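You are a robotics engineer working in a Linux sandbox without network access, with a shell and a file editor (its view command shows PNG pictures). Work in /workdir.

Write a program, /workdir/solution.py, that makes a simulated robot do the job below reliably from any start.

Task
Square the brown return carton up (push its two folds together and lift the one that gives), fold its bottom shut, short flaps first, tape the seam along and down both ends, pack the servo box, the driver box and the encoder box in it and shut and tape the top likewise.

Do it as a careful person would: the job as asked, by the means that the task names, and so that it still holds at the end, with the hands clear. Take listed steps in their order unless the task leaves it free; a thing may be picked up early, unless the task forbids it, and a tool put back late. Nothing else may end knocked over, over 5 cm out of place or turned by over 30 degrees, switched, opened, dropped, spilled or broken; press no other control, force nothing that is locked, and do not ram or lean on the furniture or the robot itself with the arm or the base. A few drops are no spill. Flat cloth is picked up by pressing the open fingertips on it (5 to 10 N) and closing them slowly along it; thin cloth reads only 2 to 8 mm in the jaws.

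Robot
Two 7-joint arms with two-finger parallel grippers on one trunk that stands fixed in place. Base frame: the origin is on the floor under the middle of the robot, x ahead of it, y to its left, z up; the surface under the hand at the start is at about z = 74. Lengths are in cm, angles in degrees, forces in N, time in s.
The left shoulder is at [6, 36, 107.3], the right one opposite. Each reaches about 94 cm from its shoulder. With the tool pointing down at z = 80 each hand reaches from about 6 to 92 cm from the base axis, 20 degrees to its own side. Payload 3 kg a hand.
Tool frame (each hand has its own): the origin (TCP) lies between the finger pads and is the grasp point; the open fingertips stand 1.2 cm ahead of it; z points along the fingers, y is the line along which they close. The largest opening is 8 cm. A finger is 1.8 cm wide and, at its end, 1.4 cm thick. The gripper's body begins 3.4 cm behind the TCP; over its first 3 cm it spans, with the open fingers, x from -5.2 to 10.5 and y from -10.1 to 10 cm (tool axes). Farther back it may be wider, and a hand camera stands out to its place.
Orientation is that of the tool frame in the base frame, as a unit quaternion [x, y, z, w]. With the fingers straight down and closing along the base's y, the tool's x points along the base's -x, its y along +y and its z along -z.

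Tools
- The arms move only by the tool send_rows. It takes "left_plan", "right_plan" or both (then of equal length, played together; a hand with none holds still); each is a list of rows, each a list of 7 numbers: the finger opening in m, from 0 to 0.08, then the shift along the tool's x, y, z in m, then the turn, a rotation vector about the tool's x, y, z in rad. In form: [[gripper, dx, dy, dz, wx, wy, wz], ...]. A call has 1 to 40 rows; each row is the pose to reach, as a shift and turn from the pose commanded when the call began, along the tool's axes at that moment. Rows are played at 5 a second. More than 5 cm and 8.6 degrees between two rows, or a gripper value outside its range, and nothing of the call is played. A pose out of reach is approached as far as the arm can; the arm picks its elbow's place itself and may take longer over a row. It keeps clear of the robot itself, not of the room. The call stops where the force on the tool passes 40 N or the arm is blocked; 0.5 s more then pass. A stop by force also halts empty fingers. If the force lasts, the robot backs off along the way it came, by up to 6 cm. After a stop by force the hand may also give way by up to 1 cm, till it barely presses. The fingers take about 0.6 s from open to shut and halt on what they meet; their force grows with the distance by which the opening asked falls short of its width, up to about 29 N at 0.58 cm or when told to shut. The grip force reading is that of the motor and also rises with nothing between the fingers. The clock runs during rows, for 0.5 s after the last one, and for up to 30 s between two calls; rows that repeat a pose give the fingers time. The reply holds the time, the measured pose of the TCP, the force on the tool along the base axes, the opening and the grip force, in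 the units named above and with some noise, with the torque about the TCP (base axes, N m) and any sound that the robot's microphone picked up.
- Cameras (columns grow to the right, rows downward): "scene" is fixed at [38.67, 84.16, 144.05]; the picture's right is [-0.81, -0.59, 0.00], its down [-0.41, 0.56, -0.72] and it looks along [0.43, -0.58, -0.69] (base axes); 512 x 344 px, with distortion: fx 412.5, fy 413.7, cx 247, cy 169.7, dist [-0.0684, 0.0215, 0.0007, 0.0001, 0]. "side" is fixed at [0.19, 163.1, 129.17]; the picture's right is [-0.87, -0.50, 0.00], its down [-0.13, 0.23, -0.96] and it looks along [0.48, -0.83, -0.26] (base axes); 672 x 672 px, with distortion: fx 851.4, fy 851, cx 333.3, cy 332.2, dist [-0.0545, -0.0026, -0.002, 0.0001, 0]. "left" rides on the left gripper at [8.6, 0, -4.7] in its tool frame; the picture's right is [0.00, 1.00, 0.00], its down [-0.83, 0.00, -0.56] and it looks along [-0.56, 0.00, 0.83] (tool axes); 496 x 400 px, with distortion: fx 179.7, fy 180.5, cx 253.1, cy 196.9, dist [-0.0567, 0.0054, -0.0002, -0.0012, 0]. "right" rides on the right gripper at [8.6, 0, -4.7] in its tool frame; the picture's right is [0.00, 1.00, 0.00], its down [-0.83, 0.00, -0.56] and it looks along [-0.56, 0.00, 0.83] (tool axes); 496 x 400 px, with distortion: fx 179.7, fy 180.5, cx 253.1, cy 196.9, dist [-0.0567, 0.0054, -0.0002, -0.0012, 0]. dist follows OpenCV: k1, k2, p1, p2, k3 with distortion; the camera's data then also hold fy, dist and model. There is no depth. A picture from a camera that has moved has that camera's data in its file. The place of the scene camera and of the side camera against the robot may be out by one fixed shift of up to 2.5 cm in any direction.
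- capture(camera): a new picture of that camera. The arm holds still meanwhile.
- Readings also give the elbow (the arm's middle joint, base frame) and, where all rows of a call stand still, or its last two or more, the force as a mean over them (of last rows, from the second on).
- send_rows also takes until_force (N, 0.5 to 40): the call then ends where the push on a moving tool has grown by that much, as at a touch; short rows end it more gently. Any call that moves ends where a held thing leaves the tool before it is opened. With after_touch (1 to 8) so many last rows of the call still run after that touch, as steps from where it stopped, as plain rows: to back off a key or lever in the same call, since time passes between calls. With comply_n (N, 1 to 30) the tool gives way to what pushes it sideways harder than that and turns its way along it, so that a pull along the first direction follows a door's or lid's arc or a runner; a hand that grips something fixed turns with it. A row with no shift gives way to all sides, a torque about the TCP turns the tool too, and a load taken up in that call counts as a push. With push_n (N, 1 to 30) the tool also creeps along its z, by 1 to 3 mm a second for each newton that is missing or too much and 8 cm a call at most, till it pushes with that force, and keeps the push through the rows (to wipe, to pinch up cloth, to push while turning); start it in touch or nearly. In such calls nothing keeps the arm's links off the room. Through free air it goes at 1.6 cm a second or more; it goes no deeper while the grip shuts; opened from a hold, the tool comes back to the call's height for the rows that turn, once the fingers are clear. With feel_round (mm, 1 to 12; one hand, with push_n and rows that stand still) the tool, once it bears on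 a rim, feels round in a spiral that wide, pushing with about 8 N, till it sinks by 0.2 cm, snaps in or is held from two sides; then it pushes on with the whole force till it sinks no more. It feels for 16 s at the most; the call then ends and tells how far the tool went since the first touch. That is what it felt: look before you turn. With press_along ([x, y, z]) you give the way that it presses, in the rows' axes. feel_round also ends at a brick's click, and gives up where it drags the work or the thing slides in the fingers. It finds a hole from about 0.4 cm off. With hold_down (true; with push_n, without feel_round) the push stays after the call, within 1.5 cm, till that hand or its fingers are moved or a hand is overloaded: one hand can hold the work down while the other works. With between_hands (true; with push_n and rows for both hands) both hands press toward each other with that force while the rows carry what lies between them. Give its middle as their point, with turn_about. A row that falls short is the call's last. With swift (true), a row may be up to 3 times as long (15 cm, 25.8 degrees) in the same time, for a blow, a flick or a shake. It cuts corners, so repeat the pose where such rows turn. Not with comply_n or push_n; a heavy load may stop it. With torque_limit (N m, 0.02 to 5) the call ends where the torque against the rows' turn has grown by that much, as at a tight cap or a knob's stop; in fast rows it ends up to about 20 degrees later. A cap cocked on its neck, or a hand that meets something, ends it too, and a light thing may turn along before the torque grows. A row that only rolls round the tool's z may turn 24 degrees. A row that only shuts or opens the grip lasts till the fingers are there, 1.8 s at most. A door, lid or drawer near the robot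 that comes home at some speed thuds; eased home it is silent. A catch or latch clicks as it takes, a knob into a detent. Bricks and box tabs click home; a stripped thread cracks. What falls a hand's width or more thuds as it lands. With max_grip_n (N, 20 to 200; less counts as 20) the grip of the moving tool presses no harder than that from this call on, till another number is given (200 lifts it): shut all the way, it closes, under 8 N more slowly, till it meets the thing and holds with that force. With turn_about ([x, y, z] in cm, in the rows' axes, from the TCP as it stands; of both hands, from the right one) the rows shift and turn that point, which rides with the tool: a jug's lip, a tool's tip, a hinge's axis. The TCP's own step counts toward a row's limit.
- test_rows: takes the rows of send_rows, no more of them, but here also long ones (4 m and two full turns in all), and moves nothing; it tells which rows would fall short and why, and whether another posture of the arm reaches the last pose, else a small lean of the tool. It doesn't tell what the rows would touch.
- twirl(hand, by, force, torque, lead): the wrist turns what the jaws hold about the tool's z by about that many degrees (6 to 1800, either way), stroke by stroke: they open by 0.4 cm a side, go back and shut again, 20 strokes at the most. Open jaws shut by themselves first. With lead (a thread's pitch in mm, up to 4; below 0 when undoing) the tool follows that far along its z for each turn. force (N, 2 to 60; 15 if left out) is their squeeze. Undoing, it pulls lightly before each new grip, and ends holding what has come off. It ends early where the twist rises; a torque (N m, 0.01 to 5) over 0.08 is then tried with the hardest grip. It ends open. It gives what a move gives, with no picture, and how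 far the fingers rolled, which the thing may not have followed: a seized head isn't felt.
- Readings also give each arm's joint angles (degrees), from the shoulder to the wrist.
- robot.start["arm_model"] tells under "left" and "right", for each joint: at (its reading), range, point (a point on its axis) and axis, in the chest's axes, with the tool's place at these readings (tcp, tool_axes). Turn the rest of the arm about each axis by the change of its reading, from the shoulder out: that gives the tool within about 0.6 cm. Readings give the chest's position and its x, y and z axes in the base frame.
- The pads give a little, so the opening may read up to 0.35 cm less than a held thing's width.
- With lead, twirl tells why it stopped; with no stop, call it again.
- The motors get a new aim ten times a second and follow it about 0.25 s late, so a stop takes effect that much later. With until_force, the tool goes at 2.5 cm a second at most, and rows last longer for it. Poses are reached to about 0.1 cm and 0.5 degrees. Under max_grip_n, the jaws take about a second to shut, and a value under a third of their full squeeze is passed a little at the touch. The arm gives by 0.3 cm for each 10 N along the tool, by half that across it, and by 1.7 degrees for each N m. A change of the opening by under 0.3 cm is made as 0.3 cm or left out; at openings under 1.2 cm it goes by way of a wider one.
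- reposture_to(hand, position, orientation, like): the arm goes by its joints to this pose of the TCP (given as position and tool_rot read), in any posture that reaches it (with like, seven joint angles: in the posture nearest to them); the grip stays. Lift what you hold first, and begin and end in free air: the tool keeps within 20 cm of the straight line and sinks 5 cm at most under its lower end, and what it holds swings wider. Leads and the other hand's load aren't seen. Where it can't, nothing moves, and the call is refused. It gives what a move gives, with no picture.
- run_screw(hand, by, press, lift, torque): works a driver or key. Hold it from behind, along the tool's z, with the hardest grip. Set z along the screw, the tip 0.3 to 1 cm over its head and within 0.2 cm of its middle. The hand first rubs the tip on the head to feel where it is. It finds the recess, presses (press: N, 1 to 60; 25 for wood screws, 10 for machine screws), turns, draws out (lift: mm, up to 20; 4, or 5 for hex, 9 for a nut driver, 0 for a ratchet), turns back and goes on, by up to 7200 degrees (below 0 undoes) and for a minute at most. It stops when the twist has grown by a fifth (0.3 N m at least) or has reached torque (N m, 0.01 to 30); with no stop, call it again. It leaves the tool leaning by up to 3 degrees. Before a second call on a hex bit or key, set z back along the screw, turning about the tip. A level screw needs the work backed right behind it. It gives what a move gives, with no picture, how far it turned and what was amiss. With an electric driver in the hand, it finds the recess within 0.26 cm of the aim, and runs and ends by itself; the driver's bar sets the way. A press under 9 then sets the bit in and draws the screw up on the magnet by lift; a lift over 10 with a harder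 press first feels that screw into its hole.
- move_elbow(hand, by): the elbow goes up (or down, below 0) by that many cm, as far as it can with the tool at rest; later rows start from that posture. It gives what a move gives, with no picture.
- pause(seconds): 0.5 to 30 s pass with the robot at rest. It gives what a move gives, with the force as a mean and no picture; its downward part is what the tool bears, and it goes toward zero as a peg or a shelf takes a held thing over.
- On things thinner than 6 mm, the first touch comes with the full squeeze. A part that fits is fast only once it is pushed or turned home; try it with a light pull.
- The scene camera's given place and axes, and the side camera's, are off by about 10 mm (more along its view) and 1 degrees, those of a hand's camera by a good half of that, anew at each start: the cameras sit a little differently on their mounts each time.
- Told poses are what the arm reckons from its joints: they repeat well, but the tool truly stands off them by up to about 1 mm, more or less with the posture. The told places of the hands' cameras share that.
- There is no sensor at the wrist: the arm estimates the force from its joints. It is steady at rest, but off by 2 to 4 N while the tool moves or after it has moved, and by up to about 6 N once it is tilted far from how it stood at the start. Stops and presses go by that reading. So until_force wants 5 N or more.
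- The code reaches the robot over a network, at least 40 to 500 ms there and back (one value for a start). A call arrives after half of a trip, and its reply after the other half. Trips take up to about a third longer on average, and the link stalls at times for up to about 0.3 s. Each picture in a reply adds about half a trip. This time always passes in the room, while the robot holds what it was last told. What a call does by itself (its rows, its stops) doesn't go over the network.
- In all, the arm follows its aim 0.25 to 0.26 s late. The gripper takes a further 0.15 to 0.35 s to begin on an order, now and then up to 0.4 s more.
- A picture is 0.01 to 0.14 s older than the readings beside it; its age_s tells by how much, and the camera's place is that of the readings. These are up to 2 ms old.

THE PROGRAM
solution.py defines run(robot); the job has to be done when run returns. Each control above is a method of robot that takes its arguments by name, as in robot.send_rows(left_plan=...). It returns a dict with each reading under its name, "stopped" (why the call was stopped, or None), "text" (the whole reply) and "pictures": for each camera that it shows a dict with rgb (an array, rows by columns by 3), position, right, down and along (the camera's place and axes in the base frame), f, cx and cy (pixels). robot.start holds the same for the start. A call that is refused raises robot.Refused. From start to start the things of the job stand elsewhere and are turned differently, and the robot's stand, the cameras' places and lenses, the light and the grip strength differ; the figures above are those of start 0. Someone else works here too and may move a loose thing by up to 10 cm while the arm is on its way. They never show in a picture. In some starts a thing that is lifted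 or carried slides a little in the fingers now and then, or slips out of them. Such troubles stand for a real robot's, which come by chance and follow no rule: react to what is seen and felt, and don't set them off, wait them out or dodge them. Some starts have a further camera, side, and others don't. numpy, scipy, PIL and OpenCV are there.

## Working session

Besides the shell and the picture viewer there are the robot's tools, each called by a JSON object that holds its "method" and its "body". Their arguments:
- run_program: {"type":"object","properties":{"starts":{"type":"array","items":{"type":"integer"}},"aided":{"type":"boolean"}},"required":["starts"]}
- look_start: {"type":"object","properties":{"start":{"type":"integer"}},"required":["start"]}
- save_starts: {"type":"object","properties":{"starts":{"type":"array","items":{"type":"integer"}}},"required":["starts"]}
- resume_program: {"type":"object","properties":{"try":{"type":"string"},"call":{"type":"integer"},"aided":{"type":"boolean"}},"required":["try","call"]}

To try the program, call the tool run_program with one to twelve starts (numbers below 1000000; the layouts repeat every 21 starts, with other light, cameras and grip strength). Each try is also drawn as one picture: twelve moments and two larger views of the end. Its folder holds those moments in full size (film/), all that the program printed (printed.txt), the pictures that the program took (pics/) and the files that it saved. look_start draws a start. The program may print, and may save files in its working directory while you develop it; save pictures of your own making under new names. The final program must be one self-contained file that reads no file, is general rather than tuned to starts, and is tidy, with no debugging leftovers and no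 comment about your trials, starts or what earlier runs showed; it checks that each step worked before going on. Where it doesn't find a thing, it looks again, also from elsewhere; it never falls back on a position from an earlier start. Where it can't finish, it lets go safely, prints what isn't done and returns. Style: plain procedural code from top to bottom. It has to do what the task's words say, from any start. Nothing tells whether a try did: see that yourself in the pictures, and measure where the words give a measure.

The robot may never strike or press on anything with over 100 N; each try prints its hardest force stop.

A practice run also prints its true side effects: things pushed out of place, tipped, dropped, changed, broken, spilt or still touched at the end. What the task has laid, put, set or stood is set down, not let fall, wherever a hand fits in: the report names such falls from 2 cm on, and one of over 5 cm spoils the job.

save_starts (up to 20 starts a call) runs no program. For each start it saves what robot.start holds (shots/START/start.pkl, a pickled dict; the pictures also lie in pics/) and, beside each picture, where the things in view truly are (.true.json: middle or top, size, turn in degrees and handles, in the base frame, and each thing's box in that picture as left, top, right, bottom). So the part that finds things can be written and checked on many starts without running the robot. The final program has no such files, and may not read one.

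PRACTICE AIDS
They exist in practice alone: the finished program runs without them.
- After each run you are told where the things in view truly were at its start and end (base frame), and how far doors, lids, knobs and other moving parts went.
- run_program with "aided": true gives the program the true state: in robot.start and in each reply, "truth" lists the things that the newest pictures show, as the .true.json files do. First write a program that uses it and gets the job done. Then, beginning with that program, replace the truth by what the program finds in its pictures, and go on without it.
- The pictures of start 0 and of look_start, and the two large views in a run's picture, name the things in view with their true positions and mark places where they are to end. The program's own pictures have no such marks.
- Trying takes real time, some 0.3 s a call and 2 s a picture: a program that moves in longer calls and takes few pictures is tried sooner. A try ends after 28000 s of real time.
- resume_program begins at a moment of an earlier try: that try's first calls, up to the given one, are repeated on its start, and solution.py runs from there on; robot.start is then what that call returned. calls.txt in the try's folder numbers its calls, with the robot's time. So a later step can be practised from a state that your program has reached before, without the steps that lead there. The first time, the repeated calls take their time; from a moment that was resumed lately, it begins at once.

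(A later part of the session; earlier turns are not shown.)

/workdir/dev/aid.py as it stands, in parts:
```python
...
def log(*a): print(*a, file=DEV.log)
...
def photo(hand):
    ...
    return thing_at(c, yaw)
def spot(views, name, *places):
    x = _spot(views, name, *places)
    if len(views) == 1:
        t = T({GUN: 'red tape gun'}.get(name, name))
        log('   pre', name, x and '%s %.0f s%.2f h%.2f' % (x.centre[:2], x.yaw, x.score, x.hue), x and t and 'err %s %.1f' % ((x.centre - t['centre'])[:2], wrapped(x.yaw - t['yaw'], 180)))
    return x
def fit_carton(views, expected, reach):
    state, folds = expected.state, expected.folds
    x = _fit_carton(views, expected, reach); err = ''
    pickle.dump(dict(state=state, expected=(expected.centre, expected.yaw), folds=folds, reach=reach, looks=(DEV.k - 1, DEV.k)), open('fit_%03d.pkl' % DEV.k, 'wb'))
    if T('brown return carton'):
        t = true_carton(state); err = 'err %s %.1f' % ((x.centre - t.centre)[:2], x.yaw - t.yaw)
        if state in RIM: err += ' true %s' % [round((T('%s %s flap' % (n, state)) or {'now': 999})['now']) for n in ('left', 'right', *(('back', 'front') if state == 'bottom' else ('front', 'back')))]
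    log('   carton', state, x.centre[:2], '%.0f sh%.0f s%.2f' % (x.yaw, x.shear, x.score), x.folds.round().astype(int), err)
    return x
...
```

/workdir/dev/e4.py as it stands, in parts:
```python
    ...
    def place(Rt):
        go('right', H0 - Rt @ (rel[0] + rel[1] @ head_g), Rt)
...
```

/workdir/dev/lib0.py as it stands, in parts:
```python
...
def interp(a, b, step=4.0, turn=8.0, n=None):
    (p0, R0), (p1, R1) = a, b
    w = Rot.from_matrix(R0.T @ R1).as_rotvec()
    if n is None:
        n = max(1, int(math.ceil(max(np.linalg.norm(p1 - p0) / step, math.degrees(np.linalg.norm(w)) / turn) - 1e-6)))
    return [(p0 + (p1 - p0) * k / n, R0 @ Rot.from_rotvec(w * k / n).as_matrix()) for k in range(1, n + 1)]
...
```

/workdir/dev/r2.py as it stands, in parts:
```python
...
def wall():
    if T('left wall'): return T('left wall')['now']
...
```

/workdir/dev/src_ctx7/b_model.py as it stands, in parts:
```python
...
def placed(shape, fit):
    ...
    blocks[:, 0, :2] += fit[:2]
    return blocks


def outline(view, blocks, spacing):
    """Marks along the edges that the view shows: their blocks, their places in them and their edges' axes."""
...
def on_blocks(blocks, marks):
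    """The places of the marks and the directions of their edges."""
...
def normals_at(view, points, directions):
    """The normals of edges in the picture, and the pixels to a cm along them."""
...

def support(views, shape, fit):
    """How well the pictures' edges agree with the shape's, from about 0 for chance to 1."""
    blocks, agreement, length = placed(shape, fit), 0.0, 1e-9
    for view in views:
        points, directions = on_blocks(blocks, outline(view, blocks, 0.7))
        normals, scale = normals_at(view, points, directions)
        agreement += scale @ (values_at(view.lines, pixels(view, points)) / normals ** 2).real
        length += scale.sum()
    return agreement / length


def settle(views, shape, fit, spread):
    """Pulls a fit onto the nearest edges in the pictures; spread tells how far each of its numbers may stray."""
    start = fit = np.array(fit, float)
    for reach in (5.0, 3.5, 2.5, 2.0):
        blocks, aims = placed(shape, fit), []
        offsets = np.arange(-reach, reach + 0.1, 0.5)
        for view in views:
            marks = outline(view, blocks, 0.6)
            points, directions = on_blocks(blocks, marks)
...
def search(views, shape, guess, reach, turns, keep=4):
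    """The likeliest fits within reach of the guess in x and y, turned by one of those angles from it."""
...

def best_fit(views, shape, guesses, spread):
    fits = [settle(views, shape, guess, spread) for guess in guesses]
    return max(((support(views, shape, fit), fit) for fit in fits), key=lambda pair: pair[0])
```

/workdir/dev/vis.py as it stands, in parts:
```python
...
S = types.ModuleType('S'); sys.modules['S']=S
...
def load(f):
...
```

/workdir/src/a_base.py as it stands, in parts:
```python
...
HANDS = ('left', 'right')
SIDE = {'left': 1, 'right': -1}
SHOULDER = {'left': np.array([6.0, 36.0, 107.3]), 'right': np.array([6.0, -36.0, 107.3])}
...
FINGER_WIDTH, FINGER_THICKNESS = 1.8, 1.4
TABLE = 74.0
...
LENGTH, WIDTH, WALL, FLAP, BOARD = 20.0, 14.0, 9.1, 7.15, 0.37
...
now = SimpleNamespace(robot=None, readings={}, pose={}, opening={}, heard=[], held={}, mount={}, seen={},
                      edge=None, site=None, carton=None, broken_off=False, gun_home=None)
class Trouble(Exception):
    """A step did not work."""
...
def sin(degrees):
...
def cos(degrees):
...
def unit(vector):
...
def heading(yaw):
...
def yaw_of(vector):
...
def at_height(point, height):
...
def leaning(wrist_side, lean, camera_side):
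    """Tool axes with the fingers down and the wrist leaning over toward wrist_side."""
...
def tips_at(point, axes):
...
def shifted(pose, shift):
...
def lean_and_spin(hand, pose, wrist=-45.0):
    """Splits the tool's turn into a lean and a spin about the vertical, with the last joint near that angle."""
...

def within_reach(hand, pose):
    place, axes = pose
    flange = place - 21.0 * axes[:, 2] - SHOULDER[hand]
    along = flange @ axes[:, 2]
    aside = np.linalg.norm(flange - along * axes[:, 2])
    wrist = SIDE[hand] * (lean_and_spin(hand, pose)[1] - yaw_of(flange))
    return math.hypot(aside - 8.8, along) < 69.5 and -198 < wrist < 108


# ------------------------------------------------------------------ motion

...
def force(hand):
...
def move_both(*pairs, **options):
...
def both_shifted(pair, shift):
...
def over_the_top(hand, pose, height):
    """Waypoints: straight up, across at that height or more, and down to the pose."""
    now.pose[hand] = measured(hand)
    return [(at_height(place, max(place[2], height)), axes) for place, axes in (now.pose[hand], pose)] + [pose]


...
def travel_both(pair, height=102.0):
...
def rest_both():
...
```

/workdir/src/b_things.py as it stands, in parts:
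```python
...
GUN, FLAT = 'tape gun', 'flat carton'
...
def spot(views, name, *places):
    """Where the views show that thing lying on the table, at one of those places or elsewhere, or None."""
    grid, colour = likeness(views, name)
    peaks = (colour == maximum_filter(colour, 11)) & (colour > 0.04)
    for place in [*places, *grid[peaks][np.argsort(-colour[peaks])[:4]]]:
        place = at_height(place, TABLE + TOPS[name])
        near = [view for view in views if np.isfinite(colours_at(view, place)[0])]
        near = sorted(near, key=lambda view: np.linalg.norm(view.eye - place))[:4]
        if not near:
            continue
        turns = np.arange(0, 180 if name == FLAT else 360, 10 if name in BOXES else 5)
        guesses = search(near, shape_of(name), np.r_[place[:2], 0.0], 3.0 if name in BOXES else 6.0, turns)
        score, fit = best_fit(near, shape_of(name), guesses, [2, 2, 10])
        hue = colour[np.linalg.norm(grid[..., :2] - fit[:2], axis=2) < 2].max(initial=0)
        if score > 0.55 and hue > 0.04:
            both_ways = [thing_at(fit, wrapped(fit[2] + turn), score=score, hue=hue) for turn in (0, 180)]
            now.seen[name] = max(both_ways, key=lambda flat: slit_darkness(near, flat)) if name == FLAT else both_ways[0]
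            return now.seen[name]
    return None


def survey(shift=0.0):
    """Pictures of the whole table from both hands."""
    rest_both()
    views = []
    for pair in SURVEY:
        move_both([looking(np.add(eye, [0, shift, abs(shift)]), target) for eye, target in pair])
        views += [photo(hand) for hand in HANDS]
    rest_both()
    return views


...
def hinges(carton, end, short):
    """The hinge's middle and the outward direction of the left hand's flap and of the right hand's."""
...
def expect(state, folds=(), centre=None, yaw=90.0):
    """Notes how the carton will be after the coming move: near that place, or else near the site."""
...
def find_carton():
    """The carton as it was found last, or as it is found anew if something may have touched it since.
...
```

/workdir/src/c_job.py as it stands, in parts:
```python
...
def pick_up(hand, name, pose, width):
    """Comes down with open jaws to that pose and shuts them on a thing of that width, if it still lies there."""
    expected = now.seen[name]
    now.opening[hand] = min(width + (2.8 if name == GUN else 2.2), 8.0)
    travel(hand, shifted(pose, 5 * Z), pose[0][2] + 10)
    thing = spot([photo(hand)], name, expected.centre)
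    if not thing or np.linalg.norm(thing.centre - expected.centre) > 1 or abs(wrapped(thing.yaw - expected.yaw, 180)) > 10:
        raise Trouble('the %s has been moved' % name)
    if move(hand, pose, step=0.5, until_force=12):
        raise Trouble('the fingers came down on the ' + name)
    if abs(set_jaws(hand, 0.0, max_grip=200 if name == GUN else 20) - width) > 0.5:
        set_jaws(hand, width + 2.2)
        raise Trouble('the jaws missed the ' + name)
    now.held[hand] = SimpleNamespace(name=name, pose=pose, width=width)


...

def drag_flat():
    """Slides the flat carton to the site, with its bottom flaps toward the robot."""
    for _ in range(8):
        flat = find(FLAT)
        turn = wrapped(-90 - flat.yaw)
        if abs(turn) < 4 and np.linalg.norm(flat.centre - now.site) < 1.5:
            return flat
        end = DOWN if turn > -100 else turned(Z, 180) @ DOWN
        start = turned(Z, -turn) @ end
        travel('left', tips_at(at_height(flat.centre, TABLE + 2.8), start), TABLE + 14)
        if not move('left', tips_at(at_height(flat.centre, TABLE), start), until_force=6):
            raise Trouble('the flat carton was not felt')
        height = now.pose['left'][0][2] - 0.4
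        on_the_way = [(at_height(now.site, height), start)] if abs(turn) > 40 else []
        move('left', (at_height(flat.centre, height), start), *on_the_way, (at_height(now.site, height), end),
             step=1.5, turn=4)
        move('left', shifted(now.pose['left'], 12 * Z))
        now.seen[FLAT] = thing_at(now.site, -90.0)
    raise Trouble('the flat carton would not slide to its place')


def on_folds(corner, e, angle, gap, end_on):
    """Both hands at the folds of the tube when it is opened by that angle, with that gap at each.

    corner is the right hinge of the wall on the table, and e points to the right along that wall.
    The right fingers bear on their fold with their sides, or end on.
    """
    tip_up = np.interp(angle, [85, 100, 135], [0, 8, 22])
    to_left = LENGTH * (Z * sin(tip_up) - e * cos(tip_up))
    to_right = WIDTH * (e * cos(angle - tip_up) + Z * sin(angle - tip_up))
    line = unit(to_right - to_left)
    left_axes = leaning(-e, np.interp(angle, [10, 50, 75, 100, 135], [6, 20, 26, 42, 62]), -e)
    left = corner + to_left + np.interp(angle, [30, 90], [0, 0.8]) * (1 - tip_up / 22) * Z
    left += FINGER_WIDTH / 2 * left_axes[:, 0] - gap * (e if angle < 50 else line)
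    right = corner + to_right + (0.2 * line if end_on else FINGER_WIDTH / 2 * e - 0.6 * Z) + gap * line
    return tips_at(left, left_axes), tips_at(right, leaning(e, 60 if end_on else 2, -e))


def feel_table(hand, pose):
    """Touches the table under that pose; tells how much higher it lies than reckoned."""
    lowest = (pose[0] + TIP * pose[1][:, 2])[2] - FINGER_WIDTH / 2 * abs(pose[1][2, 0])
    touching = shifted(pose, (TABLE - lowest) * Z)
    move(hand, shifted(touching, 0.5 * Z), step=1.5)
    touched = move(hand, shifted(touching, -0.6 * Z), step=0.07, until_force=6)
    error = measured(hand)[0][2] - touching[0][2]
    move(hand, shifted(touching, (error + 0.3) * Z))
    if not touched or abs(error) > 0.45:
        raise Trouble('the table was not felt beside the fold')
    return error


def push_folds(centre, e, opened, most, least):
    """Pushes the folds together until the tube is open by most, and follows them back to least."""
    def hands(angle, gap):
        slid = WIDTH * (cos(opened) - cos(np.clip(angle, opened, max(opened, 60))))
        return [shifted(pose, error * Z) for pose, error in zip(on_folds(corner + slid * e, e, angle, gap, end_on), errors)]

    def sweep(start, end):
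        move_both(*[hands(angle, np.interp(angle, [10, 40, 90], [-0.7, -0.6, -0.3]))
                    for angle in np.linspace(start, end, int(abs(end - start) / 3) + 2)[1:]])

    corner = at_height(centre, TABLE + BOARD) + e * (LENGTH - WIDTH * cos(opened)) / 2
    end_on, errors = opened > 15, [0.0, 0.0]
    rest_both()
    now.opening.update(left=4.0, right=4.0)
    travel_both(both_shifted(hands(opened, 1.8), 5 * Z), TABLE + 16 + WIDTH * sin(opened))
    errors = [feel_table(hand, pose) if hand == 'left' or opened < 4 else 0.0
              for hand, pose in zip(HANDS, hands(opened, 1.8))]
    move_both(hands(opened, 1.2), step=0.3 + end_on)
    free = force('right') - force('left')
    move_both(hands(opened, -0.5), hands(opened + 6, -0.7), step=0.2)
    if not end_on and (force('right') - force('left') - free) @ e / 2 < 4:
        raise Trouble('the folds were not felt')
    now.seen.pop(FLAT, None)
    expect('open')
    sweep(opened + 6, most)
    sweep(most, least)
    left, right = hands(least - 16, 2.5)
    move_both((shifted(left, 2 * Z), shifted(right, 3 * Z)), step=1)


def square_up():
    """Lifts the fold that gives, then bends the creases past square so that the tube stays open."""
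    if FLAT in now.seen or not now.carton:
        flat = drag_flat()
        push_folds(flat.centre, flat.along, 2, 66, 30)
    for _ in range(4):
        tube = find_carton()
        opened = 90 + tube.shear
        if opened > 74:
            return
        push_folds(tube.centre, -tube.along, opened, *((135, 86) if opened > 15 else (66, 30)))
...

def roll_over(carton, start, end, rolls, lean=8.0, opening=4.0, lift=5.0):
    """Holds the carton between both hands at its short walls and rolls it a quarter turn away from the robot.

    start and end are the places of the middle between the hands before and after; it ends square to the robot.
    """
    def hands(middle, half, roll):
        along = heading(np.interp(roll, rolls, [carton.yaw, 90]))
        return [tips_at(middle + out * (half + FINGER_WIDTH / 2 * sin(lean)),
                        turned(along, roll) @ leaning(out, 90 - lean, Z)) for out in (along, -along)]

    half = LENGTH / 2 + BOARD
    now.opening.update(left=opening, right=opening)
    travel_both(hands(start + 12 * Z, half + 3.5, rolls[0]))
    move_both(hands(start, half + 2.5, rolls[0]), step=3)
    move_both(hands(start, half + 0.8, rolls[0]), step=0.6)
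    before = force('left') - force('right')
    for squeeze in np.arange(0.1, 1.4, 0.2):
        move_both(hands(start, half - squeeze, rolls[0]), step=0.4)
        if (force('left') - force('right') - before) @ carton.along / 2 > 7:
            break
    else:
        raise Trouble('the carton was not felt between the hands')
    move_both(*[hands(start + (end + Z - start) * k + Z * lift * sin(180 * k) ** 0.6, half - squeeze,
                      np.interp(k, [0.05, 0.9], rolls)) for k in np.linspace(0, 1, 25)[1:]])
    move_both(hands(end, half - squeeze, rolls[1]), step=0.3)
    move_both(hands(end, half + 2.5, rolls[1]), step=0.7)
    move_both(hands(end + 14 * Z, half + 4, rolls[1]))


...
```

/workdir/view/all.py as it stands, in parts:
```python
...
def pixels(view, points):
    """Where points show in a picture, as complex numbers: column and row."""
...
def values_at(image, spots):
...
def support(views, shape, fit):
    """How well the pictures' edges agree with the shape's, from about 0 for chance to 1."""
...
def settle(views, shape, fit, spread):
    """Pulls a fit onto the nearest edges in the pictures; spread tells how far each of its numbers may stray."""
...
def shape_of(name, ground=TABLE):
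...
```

```bash
cd /workdir && tail -14 runs/063_start12/log.txt | head -8 | cut -c1-150; grep -E "found tape|TROUBLE" runs/063_start{8,10,12}/log.txt | cut -c1-120; cat > dev/t7.py <<'E'
exec(open('/workdir/dev/vis.py').read())
for f in sorted(glob.glob('/workdir/runs/063*/look_*_pre_*.pkl')):
    d=pickle.load(open(f,'rb')); S.now.mount.update(d['mount']); S.now.edge=d['edge']; v=load(f); t=v.truth['red tape gun']
    if np.linalg.norm(d['pose'][v.hand][0][:2]-t['centre'][:2])>7: continue
    b=S.shape_of(S.GUN)(); out=[]
    for du in (0,.4,-.4,1.5,-1.5,3,-3,6,-6):
        g=np.r_[np.array(t['centre'][:2])+du*S.heading(t['yaw'])[:2],t['yaw']]
        fit=S.settle([v],lambda:b,g,[.3,.3,2])
        out.append('%.0f/%.0f'%(100*S.support([v],lambda:b[:1],fit),100*S.support([v],lambda:b[1:],fit)))
    print(f[18:-14],' '.join(out))
E
python dev/t7.py 2>&1 | awk '!s[$1 ~ /x/ ? $1 : substr($1,1,8)]++'
```

```text
    rest(hand)
    ~~~~^^^^^^
  File "solution.py", line 225, in rest
    travel(hand, (REST[hand], DOWN))
    ~~~~~~^^^^^^^^^^^^^^^^^^^^^^^^^^
  File "solution.py", line 201, in travel
    move(hand, *over_the_top(hand, pose, height))
    ~~~~^^^^^^^^^^^^^^^^^^^^^^^^^^^^^^^^^^^^^^^^^
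runs/063_start8/log.txt:   found tape gun [77.53 -2.85] -13 s0.93 err [-0.27  0.15] -0.0
runs/063_start8/log.txt:TROUBLE the tape gun has been moved
runs/063_start8/log.txt:   found tape gun [77.55 -2.83] -13 s0.92 err [-0.25  0.17] -0.3
runs/063_start8/log.txt:TROUBLE the tape gun has been moved
runs/063_start8/log.txt:   found tape gun [77.55 -2.87] -13 s0.93 err [-0.25  0.13] 0.0
runs/063_start8/log.txt:TROUBLE the tape gun has been moved
runs/063_start8/log.txt:   found tape gun [84.   -0.07] -149 s0.79 err [6.2  2.93] -135.5
runs/063_start8/log.txt:TROUBLE the right hand fell short of its place
runs/063_start10/log.txt:   found tape gun [78.5 -2.1] 5 s0.79 err [-0.3 -0. ] -2.6
runs/063_start10/log.txt:TROUBLE the tape gun has been moved
runs/063_start10/log.txt:   found tape gun [84.77  1.95] -150 s0.75 err [5.97 4.05] -157.6
runs/063_start10/log.txt:TROUBLE the right hand fell short of its place
runs/063_start12/log.txt:TROUBLE the servo box has been moved
runs/063_start12/log.txt:   found tape gun [76.84  0.14] 12 s0.92 err [-0.06  0.04] 0.1
runs/063_start12/log.txt:TROUBLE the tape gun has been moved
runs/063_start12/log.txt:   found tape gun [82.3   5.06] -135 s0.75 err [5.4  4.96] -147.4
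runs/063_start12/log.txt:TROUBLE the right hand fell short of its place
start10/look_020 90/82 93/49 89/81 89/51 89/82 56/35 89/11 41/46 86/7
start11/look_020 79/88 78/88 84/88 63/54 77/30 55/36 81/2 38/43 79/-1
start12/look_020 87/92 87/93 86/93 90/62 86/42 50/33 88/13 47/50 84/-1
start7/look_020 78/90 77/90 79/90 77/50 69/21 48/22 55/14 48/23 67/1
start8/look_015 80/83 80/81 80/83 60/49 79/36 54/19 78/12 50/49 70/4
start9/look_022 68/92 67/92 67/92 76/55 63/37 47/50 72/2 43/40 62/8
```

```bash
cd /workdir && cat > dev/ed.py <<'E'
class F:
    def __init__(s, name): s.p = '/workdir/' + name; s.s = open(s.p).read()
    def rep(s, a, b):
        assert s.s.count(a) == 1, (s.s.count(a), a); s.s = s.s.replace(a, b); return s
    def span(s, a, b, new):
        i = s.s.index(a); j = s.s.index(b, i + 1) if b else len(s.s); s.s = s.s[:i] + new + s.s[j:]; return s
    def save(s): open(s.p, 'w').write(s.s)
E
python - <<'E'
exec(open('/workdir/dev/ed.py').read())
f=F('src/b_model.py')
f.span('def support(','def settle(','''def support(views, shape, fit, split=0):
    """How well the pictures' edges agree with the shape's, from about 0 for chance to 1.

    With split, the blocks before that number and the others are judged apart, and the worse part counts.
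    """
    blocks, agreement, length = placed(shape, fit), np.zeros(2), np.zeros(2)
    for view in views:
        marks = outline(view, blocks, 0.7)
        points, directions = on_blocks(blocks, marks)
        normals, scale = normals_at(view, points, directions)
        parts = np.array([marks[:, 0] >= split, marks[:, 0] < split]) * scale
        agreement += parts @ (values_at(view.lines, pixels(view, points)) / normals ** 2).real
        length += parts.sum(axis=1)
    return min((agreement / np.maximum(length, 150))[:2 if split else 1])


''')
f.span('def best_fit(',None,'''def best_fit(views, shape, guesses, spread, split=0):
    fits = [settle(views, shape, guess, spread) for guess in guesses]
    return max(((support(views, shape, fit, split), fit) for fit in fits), key=lambda pair: pair[0])
''').save()
f=F('src/b_things.py')
f.rep("score, fit = best_fit(near, shape_of(name), guesses, [2, 2, 10])","score, fit = best_fit(near, shape_of(name), guesses, [2, 2, 10], split=name == GUN)")
f.rep("def survey(",'''def still_there(view, name):
    thing = now.seen[name]
    guesses = search([view], shape_of(name), np.r_[thing.centre[:2], thing.yaw], 0.6, (-4, -2, 0, 2, 4))
    return best_fit([view], shape_of(name), guesses, [0.3, 0.3, 2], split=name == GUN)[0] > 0.5


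def survey(''').save()
f=F('src/a_base.py')
f.span('def within_reach(','# ------------------------------------------------------------------ motion','''def stretch(hand, pose):
    """How far the wrist is from the shoulder, 1 being about as far as the arm reaches."""
    flange = pose[0] - 21.0 * pose[1][:, 2] - SHOULDER[hand]
    along = flange @ pose[1][:, 2]
    return math.hypot(np.linalg.norm(flange - along * pose[1][:, 2]) - 8.8, along) / 69.5


def within_reach(hand, pose):
    wrist = SIDE[hand] * (lean_and_spin(hand, pose)[1] - yaw_of(pose[0] - 21.0 * pose[1][:, 2] - SHOULDER[hand]))
    return stretch(hand, pose) < 1 and -198 < wrist < 108


def drawn_in(hand, pose):
    """That pose, brought toward the shoulder if it is too far from it."""
    while stretch(hand, pose) > 1.01:
        pose = shifted(pose, 0.5 * unit(SHOULDER[hand] - pose[0]))
    return pose


''')
f.rep("return [(at_height(place, max(place[2], height)), axes) for place, axes in (now.pose[hand], pose)] + [pose]",
"return [drawn_in(hand, (at_height(place, max(place[2], height)), axes)) for place, axes in (now.pose[hand], pose)] + [pose]").save()
f=F('src/c_job.py')
f.rep("    expected = now.seen[name]\n","")
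f.span("    thing = spot([photo(hand)]","        raise Trouble('the %s has been moved'","    if not still_there(photo(hand), name):\n")
f.span('def on_folds(','def feel_table(','''def on_folds(corner, e, angle, gap, opened):
    """Both hands at the folds of the tube when it is open by that angle, with that gap at each.

    corner is the right hinge of the wall on the table, and e points to the right along that wall.
    A flat tube only gives where fingertips' edges bear on it at the height of its hinges. If it had
    already been opened a little, the right fingers bear on it with their sides, and if farther, end on.
    """
    tip_up = np.interp(angle, [85, 100, 135], [0, 8, 22])
    to_left = LENGTH * (Z * sin(tip_up) - e * cos(tip_up))
    to_right = WIDTH * (e * cos(angle - tip_up) + Z * sin(angle - tip_up))
    line = unit(to_right - to_left)
    left_axes = leaning(-e, np.interp(angle, [10, 50, 75, 100, 135], [6, 20, 26, 42, 62]), -e)
    left = corner + to_left + np.interp(angle, [30, 90], [-0.04, 0.8]) * (1 - tip_up / 22) * Z
    left += FINGER_WIDTH / 2 * left_axes[:, 0] - gap * (e if angle < 50 else line)
    right_axes = leaning(e, 60 if opened > AJAR else 12, -e)
    edge = -FINGER_WIDTH / 2 * right_axes[:, 0] - (0.14 if opened <= SLIT else 0.7) * Z
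    right = corner + to_right + (0.2 * line if opened > AJAR else edge) + gap * line
    return tips_at(left, left_axes), tips_at(right, right_axes)


''')
f.span('def push_folds(','def roll_over(','''def push_folds(centre, e, opened, most, least):
    """Pushes the folds together until the tube is open by most, and follows them back to least."""
    def hands(angle, gap):
        slid = WIDTH * (cos(opened) - cos(np.clip(angle, opened, max(opened, 60))))
        return [shifted(pose, error * Z) for pose, error in zip(on_folds(corner + slid * e, e, angle, gap, opened), errors)]

    def sweep(start, end):
        move_both(*[hands(angle, np.interp(angle, [10, 40, 90], [-0.75, -0.6, -0.3]))
                    for angle in np.linspace(start, end, int(abs(end - start) / 3) + 2)[1:]])

    def squeeze():
        return (force('right') - force('left') - free) @ e / 2

    corner = at_height(centre, TABLE + BOARD) + e * (LENGTH - WIDTH * cos(opened)) / 2
    errors = [0.0, 0.0]
    rest_both()
    now.opening.update(left=4.0, right=4.0)
    travel_both(both_shifted(hands(opened, 1.8), 5 * Z), TABLE + 16 + WIDTH * sin(opened))
    errors = [feel_table(hand, pose) if hand == 'left' or opened <= SLIT else 0.0
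              for hand, pose in zip(HANDS, hands(opened, 1.8))]
    move_both(hands(opened, 1.2), step=1.3 if opened > AJAR else 0.3)
    free = force('right') - force('left')
    angle = opened + 6
    move_both(hands(opened, -0.55), hands(angle, -0.75), step=0.2)
    if opened <= AJAR:
        first = squeeze()
        if first < 4:
            raise Trouble('the folds were not felt')
        sweep(angle, 26)
        angle = 26
        if squeeze() > first + 5:
            sweep(angle, opened)
            move_both(hands(opened, 1.5), step=0.5)
            raise Trouble('the folds did not give')
    expect('open')
    sweep(angle, most)
    sweep(most, least)
    left, right = hands(least - 16, 2.5)
    move_both((shifted(left, 2 * Z), shifted(right, 3 * Z)), step=1)


def square_up():
    """Lifts the fold that gives, then bends the creases past square so that the tube stays open."""
    for _ in range(5):
        tube = now.carton and find_carton()
        opened = 90 + tube.shear if tube else SLIT
        if opened > 74:
            return
        if opened > AJAR:
            push_folds(tube.centre, -tube.along, opened, 135, 86)
        elif opened > 6:
            push_folds(tube.centre, -tube.along, opened, 66, 30)
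        else:
            now.carton = None
            flat = drag_flat()
            push_folds(flat.centre, flat.along, SLIT, 66, 30)
    raise Trouble('the carton sprang back')


''')
f.rep("def drag_flat():","SLIT, AJAR = 2.0, 15.0    # angles between the walls: of the flat carton, and of one that is barely open\n\n\ndef drag_flat():")
f.save()
f=F('dev/aid.py')
f.span("def spot(views","def fit_carton",'''_best_fit = best_fit
def best_fit(views, *a, **k):
    r = _best_fit(views, *a, **k); f = sys._getframe(1)
    if f.f_code.co_name == 'still_there': log('   pre', f.f_locals['name'], 's%.2f' % r[0])
    return r
''').save()
E
sed -i 's/^import sys, glob, base64, pickle, ast/import sys, glob, base64, pickle, ast/' dev/go; python dev/t5.py runs/063_start7 runs/063_start9 runs/063_start10 2>&1 | tail -12 | cut -c1-200; dev/go 0 99 - 4
```

```text
   020 tape gu s0.89 h0.28 [-0.17  0.37] 0.3 1.1s 
   023 tape gu s0.86 h0.28 [-0.14  0.36] 0.3 1.1s 
runs/063_start10 53.78455307831038
   survey servo b s0.90 h0.35 [ 0.14 -0.  ] 0.3 0.4s 
   survey driver  s0.84 h0.35 [ 0.04 -0.03] -0.8 0.4s 
   survey encoder s0.75 h0.66 [-0.26  0.08] -0.0 0.4s 
   survey tape gu s0.77 h0.28 [-0.33 -0.  ] -0.5 2.2s 
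   survey flat ca s0.84 h0.78 [ 0.24 -0.22] 0.3 0.7s 
   013 servo b s0.91 h0.31 [ 0.1  -0.01] -0.0 0.2s 
   016 servo b s0.90 h0.30 [0.18 0.03] 0.1 0.2s 
   018 tape gu s0.77 h0.29 [-0.28 -0.07] -1.2 1.2s 
   021 tape gun NONE [78.8, -2.1, 76.9]
```

{"method": "run_program", "body": {"starts": [7,11,9,12], "aided": true}}

```text
start 7: the program ran to its end; ended at 1518 s after 588 calls; force stops 0; side effects: pk gun is still touched; picture: runs/065_start7/film.png
truly, at the start (base frame, cm): brown return carton middle [73.1, 33.3, 74.2], turned -113.0 degrees; servo box middle [63.8, 52.3, 76.1], turned 94.0 degrees; brown return carton inside top [69.5, 34.9, 81.3], turned -113.0 degrees; driver box middle [78.9, 62.4, 75.5], turned 155.0 degrees; encoder box middle [80.3, -22.4, 75.7], turned -132.0 degrees; red tape gun middle [72.2, -3.5, 76.9], turned -1.0 degrees; brown return carton right wall middle [66.4, 17.6, 74.4], turned to 2.0 degrees (shut 90.0, open 0.0); brown return carton right bottom flap middle [59.3, 20.7, 74.4], turned to -0.0 degrees (shut 90.0, open 0.0); brown return carton right top flap middle [73.6, 14.6, 74.4], turned to -0.0 degrees (shut 90.0, open 0.0); brown return carton back wall middle [67.6, 20.4, 75.1], turned to 178.0 degrees (shut 90.0, open 0.0); brown return carton front bottom flap middle [65.7, 36.5, 74.2], turned to 0.0 degrees (shut 90.0, open 0.0); brown return carton left bottom flap middle [67.2, 39.1, 74.8], turned to 0.0 degrees (shut 90.0, open 0.0); brown return carton back bottom flap middle [60.1, 23.6, 75.1], turned to 0.0 degrees (shut 90.0, open 0.0); brown return carton back top flap middle [75.1, 17.2, 75.1], turned to 0.0 degrees (shut 90.0, open 0.0); brown return carton left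 wall middle [74.3, 36.1, 74.8], turned to 2.0 degrees (shut 90.0, open 0.0)
truly, at the end (base frame, cm): brown return carton middle [67.3, 3.7, 78.7], turned -19.0 degrees; servo box middle [59.1, -0.8, 76.8], turned 72.0 degrees; driver box middle [70.7, -4.6, 76.2], turned 69.0 degrees; encoder box middle [66.0, -2.6, 76.2], turned 71.0 degrees; red tape gun middle [70.4, -22.3, 103.7], turned 0.0 degrees; brown return carton left top flap middle [58.7, -1.0, 83.1], turned to 86.3 degrees (shut 90.0, open 0.0); brown return carton front top flap middle [66.5, 1.3, 85.9], turned to 43.8 degrees (shut 90.0, open 0.0); brown return carton back top flap middle [63.4, -7.7, 86.0], turned to 41.7 degrees (shut 90.0, open 0.0); brown return carton left wall middle [55.4, 0.2, 78.7], turned to 89.7 degrees (shut 90.0, open 0.0); brown return carton right top flap middle [71.3, -5.3, 83.2], turned to 86.1 degrees (shut 90.0, open 0.0); brown return carton back wall middle [62.7, -9.9, 78.7], turned to 90.3 degrees (shut 90.0, open 0.0); brown return carton left bottom flap middle [58.8, -1.0, 74.5], turned to 89.7 degrees (shut 90.0, open 0.0); brown return carton front bottom flap middle [66.2, 0.3, 74.2], turned to 90.0 degrees (shut 90.0, open 0.0); brown return carton back bottom flap middle [63.8, -6.6, 74.2], turned to 90.0 degrees (shut 90.0, open 0.0); brown return carton right wall middle [74.6, -6.5, 78.7], turned to 89.7 degrees (shut 90.0, open 0.0); brown return carton right bottom flap middle [71.2, -5.3, 74.5], turned to 89.7 degrees (shut 90.0, open 0.0)
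truly, parts that move: brown return carton right wall turns from 90 (shut) to 0 (open) degrees: 2 at the start, 2 to 135 on the way, 89.7 at the end; brown return carton right bottom flap turns from 90 (shut) to 0 (open) degrees: -0 at the start, -0 to 155.8 on the way, 89.7 at the end; brown return carton right top flap turns from 90 (shut) to 0 (open) degrees: -0 at the start, -140.3 to 127.5 on the way, 86.1 at the end; brown return carton back wall turns from 90 (shut) to 0 (open) degrees: 178 at the start, 45 to 178 on the way, 90.3 at the end; brown return carton front bottom flap turns from 90 (shut) to 0 (open) degrees: 0 at the start, 0 to 90.2 on the way, 90 at the end; brown return carton left bottom flap turns from 90 (shut) to 0 (open) degrees: 0 at the start, 0 to 157.6 on the way, 89.7 at the end; brown return carton back bottom flap turns from 90 (shut) to 0 (open) degrees: 0 at the start, 0 to 90.3 on the way, 90 at the end; brown return carton back top flap turns from 90 (shut) to 0 (open) degrees: 0 at the start, -106.9 to 87.8 on the way, 41.7 at the end
TROUBLE 13 302 the driver box has been moved
TROUBLE 14 351 the encoder box did not go into the carton
TROUBLE 16 450 the carton would not slide to its place
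TROUBLE 16 496 the carton would not slide to its place
TROUBLE 16 542 the carton would not slide to its place
TROUBLE 16 588 the carton would not slide to its place

start 11: the program ran to its end; ended at 1047 s after 398 calls; force stops 0; side effects: pk encoder is still touched; picture: runs/065_start11/film.png
truly, at the start (base frame, cm): brown return carton middle [72.3, 36.0, 74.2], turned -90.0 degrees; servo box middle [75.7, 68.7, 76.1], turned -180.0 degrees; brown return carton inside top [68.3, 36.0, 81.3], turned -90.0 degrees; driver box middle [67.7, 57.2, 75.5], turned -73.0 degrees; encoder box middle [64.7, -14.8, 75.7], turned -165.0 degrees; brown return carton right bottom flap middle [64.5, 19.0, 74.4], turned to -0.0 degrees (shut 90.0, open 0.0); brown return carton back bottom flap middle [64.2, 22.0, 75.1], turned to 0.0 degrees (shut 90.0, open 0.0); brown return carton left bottom flap middle [64.5, 39.0, 74.8], turned to 0.0 degrees (shut 90.0, open 0.0); red tape gun middle [75.2, 2.4, 76.9], turned 2.0 degrees; brown return carton front bottom flap middle [64.2, 36.0, 74.2], turned to 0.0 degrees (shut 90.0, open 0.0); brown return carton right wall middle [72.3, 19.0, 74.4], turned to 2.0 degrees (shut 90.0, open 0.0); brown return carton back wall middle [72.3, 22.0, 75.1], turned to 178.0 degrees (shut 90.0, open 0.0); brown return carton left wall middle [72.3, 39.0, 74.8], turned to 2.0 degrees (shut 90.0, open 0.0)
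truly, at the end (base frame, cm): brown return carton middle [71.1, 17.7, 78.7], turned -91.0 degrees; servo box middle [64.5, 24.1, 76.8], turned 0.0 degrees; brown return carton inside top [64.0, 17.8, 74.8], turned -91.0 degrees; driver box middle [64.4, 12.0, 76.2], turned 177.0 degrees; encoder box middle [64.4, 16.6, 79.3], turned -1.0 degrees; brown return carton front bottom flap middle [67.6, 17.7, 74.2], turned to 90.2 degrees (shut 90.0, open 0.0); brown return carton back wall middle [56.8, 17.9, 78.7], turned to 90.1 degrees (shut 90.0, open 0.0); brown return carton back bottom flap middle [60.3, 17.8, 74.2], turned to 90.2 degrees (shut 90.0, open 0.0); brown return carton right bottom flap middle [63.8, 11.2, 74.6], turned to 89.8 degrees (shut 90.0, open 0.0); brown return carton right wall middle [63.8, 7.6, 78.7], turned to 89.9 degrees (shut 90.0, open 0.0); brown return carton left bottom flap middle [64.0, 24.4, 74.6], turned to 89.8 degrees (shut 90.0, open 0.0); brown return carton front top flap middle [73.8, 17.6, 85.6], turned to -49.2 degrees (shut 90.0, open 0.0); brown return carton back top flap middle [53.9, 17.9, 85.5], turned to -52.9 degrees (shut 90.0, open 0.0); brown return carton left wall middle [64.1, 28.0, 78.7], turned to 89.9 degrees (shut 90.0, open 0.0); brown return carton right top flap middle [63.7, 4.2, 84.0], turned to -72.4 degrees (shut 90.0, open 0.0); brown return carton left top flap middle [64.1, 31.3, 84.0], turned to -71.9 degrees (shut 90.0, open 0.0)
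truly, parts that move: brown return carton right bottom flap turns from 90 (shut) to 0 (open) degrees: -0 at the start, -0 to 157.5 on the way, 89.8 at the end; brown return carton back bottom flap turns from 90 (shut) to 0 (open) degrees: 0 at the start, 0 to 90.4 on the way, 90.2 at the end; brown return carton left bottom flap turns from 90 (shut) to 0 (open) degrees: 0 at the start, 0 to 160.1 on the way, 89.8 at the end; brown return carton front bottom flap turns from 90 (shut) to 0 (open) degrees: 0 at the start, 0 to 90.3 on the way, 90.2 at the end; brown return carton right wall turns from 90 (shut) to 0 (open) degrees: 2 at the start, 2 to 135 on the way, 89.9 at the end; brown return carton back wall turns from 90 (shut) to 0 (open) degrees: 178 at the start, 45 to 178 on the way, 90.1 at the end; brown return carton left wall turns from 90 (shut) to 0 (open) degrees: 2 at the start, 2 to 135 on the way, 89.9 at the end; brown return carton left top flap turns from 90 (shut) to 0 (open) degrees: 0 at the start, -137 to 0 on the way, -71.9 at the end
TROUBLE 14 329 the encoder box did not go into the carton
TROUBLE 14 352 the encoder box did not go into the carton
TROUBLE 14 375 the encoder box did not go into the carton
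TROUBLE 14 398 the encoder box did not go into the carton

start 9: the program ran to its end; ended at 825 s after 329 calls; force stops 0; side effects: pk gun is still touched; picture: runs/065_start9/film.png
truly, at the start (base frame, cm): brown return carton middle [70.8, 41.8, 74.2], turned -88.0 degrees; servo box middle [69.0, 61.0, 76.1], turned -105.0 degrees; brown return carton inside top [66.8, 41.6, 81.3], turned -88.0 degrees; driver box middle [69.5, 71.5, 75.5], turned 174.0 degrees; encoder box middle [67.8, -16.4, 75.7], turned -87.0 degrees; red tape gun middle [72.3, 4.1, 76.9], turned -10.0 degrees; brown return carton right bottom flap middle [63.7, 24.5, 74.4], turned to -0.0 degrees (shut 90.0, open 0.0); brown return carton back bottom flap middle [63.2, 27.5, 75.1], turned to 0.0 degrees (shut 90.0, open 0.0); brown return carton right wall middle [71.4, 24.7, 74.4], turned to 2.0 degrees (shut 90.0, open 0.0); brown return carton back wall middle [71.3, 27.8, 75.1], turned to 178.0 degrees (shut 90.0, open 0.0); brown return carton back top flap middle [79.4, 28.1, 75.1], turned to 0.0 degrees (shut 90.0, open 0.0)
truly, at the end (base frame, cm): servo box middle [69.0, 61.0, 76.1], turned -105.0 degrees; driver box middle [69.5, 71.5, 75.5], turned 174.0 degrees; encoder box middle [60.3, -18.6, 75.7], turned 0.0 degrees; red tape gun middle [71.9, -22.4, 101.0], turned 0.0 degrees
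truly, parts that move: brown return carton right bottom flap turns from 90 (shut) to 0 (open) degrees: -0 at the start, -0 to 155.9 on the way, 89.9 at the end; brown return carton back bottom flap turns from 90 (shut) to 0 (open) degrees: 0 at the start, 0 to 90.3 on the way, 90.3 at the end; brown return carton right wall turns from 90 (shut) to 0 (open) degrees: 2 at the start, 2 to 135 on the way, 89.4 at the end; brown return carton back wall turns from 90 (shut) to 0 (open) degrees: 178 at the start, 45 to 178 on the way, 90.6 at the end; brown return carton back top flap turns from 90 (shut) to 0 (open) degrees: 0 at the start, -2.3 to 3.7 on the way, 0.8 at the end; brown return carton left bottom flap turns from 90 (shut) to 0 (open) degrees: 0 at the start, 0 to 155.7 on the way, 89.9 at the end; brown return carton front bottom flap turns from 90 (shut) to 0 (open) degrees: 0 at the start, 0 to 90.4 on the way, 90.2 at the end; brown return carton left wall turns from 90 (shut) to 0 (open) degrees: 2 at the start, 2 to 135 on the way, 89.4 at the end
TROUBLE 8 281 the carton was not found
TROUBLE 8 297 the carton was not found
TROUBLE 8 313 the carton was not found
TROUBLE 8 329 the carton was not found

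start 12: the program ran to its end; ended at 1443 s after 541 calls; force stops 0; side effects: pk gun is still touched; picture: runs/065_start12/film.png
truly, at the start (base frame, cm): brown return carton middle [70.3, 35.0, 74.2], turned -80.0 degrees; servo box middle [67.3, 52.8, 76.1], turned -96.0 degrees; brown return carton inside top [66.4, 34.3, 81.3], turned -80.0 degrees; driver box middle [88.2, 55.9, 75.5], turned 1.0 degrees; encoder box middle [63.0, -19.5, 75.7], turned -36.0 degrees; red tape gun middle [76.9, 0.1, 76.9], turned 12.0 degrees; brown return carton right bottom flap middle [65.5, 16.9, 74.4], turned to -0.0 degrees (shut 90.0, open 0.0); brown return carton back bottom flap middle [64.6, 19.8, 75.1], turned to 0.0 degrees (shut 90.0, open 0.0); brown return carton right wall middle [73.1, 18.2, 74.4], turned to 2.0 degrees (shut 90.0, open 0.0); brown return carton left bottom flap middle [62.1, 36.7, 74.8], turned to 0.0 degrees (shut 90.0, open 0.0); brown return carton back wall middle [72.6, 21.2, 75.1], turned to 178.0 degrees (shut 90.0, open 0.0); brown return carton right top flap middle [80.8, 19.5, 74.4], turned to -0.0 degrees (shut 90.0, open 0.0); brown return carton front bottom flap middle [62.2, 33.6, 74.2], turned to 0.0 degrees (shut 90.0, open 0.0); brown return carton back top flap middle [80.6, 22.6, 75.1], turned to 0.0 degrees (shut 90.0, open 0.0); brown return carton left wall middle [69.8, 38.0, 74.8], turned to 2.0 degrees (shut 90.0, open 0.0)
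truly, at the end (base frame, cm): brown return carton middle [67.3, 3.4, 78.7], turned -21.0 degrees; servo box middle [59.1, -0.2, 76.8], turned 69.0 degrees; brown return carton inside top [64.8, -3.3, 74.8], turned -21.0 degrees; driver box middle [70.6, -4.9, 76.2], turned -112.0 degrees; encoder box middle [65.9, -3.0, 76.2], turned -112.0 degrees; red tape gun middle [70.2, -22.2, 103.8], turned 0.0 degrees; brown return carton left top flap middle [58.6, -0.9, 83.2], turned to 86.0 degrees (shut 90.0, open 0.0); brown return carton front top flap middle [66.5, 1.2, 86.0], turned to 41.5 degrees (shut 90.0, open 0.0); brown return carton back top flap middle [63.1, -7.8, 85.9], turned to 42.6 degrees (shut 90.0, open 0.0); brown return carton left wall middle [55.3, 0.3, 78.7], turned to 89.7 degrees (shut 90.0, open 0.0); brown return carton right top flap middle [71.0, -5.7, 83.2], turned to 86.1 degrees (shut 90.0, open 0.0); brown return carton back wall middle [62.2, -10.0, 78.7], turned to 90.3 degrees (shut 90.0, open 0.0); brown return carton left bottom flap middle [58.6, -0.9, 74.5], turned to 89.7 degrees (shut 90.0, open 0.0); brown return carton front bottom flap middle [66.1, 0.1, 74.2], turned to 90.0 degrees (shut 90.0, open 0.0); brown return carton back bottom flap middle [63.5, -6.7, 74.2], turned to 90.0 degrees (shut 90.0, open 0.0); brown return carton right wall middle [74.3, -7.0, 78.7], turned to 89.7 degrees (shut 90.0, open 0.0)
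truly, parts that move: brown return carton right bottom flap turns from 90 (shut) to 0 (open) degrees: -0 at the start, -0 to 156.4 on the way, 89.7 at the end; brown return carton back bottom flap turns from 90 (shut) to 0 (open) degrees: 0 at the start, 0 to 90.2 on the way, 90 at the end; brown return carton right wall turns from 90 (shut) to 0 (open) degrees: 2 at the start, 2 to 135 on the way, 89.7 at the end; brown return carton left bottom flap turns from 90 (shut) to 0 (open) degrees: 0 at the start, 0 to 158.9 on the way, 89.7 at the end; brown return carton back wall turns from 90 (shut) to 0 (open) degrees: 178 at the start, 45 to 178 on the way, 90.3 at the end; brown return carton right top flap turns from 90 (shut) to 0 (open) degrees: -0 at the start, -135.3 to 125.4 on the way, 86.1 at the end; brown return carton front bottom flap turns from 90 (shut) to 0 (open) degrees: 0 at the start, 0 to 90 on the way, 90 at the end; brown return carton back top flap turns from 90 (shut) to 0 (open) degrees: 0 at the start, -99.6 to 84.8 on the way, 42.6 at the end
TROUBLE 16 403 the carton would not slide to its place
TROUBLE 16 449 the carton would not slide to its place
TROUBLE 16 495 the carton would not slide to its place
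TROUBLE 16 541 the carton would not slide to its place
```

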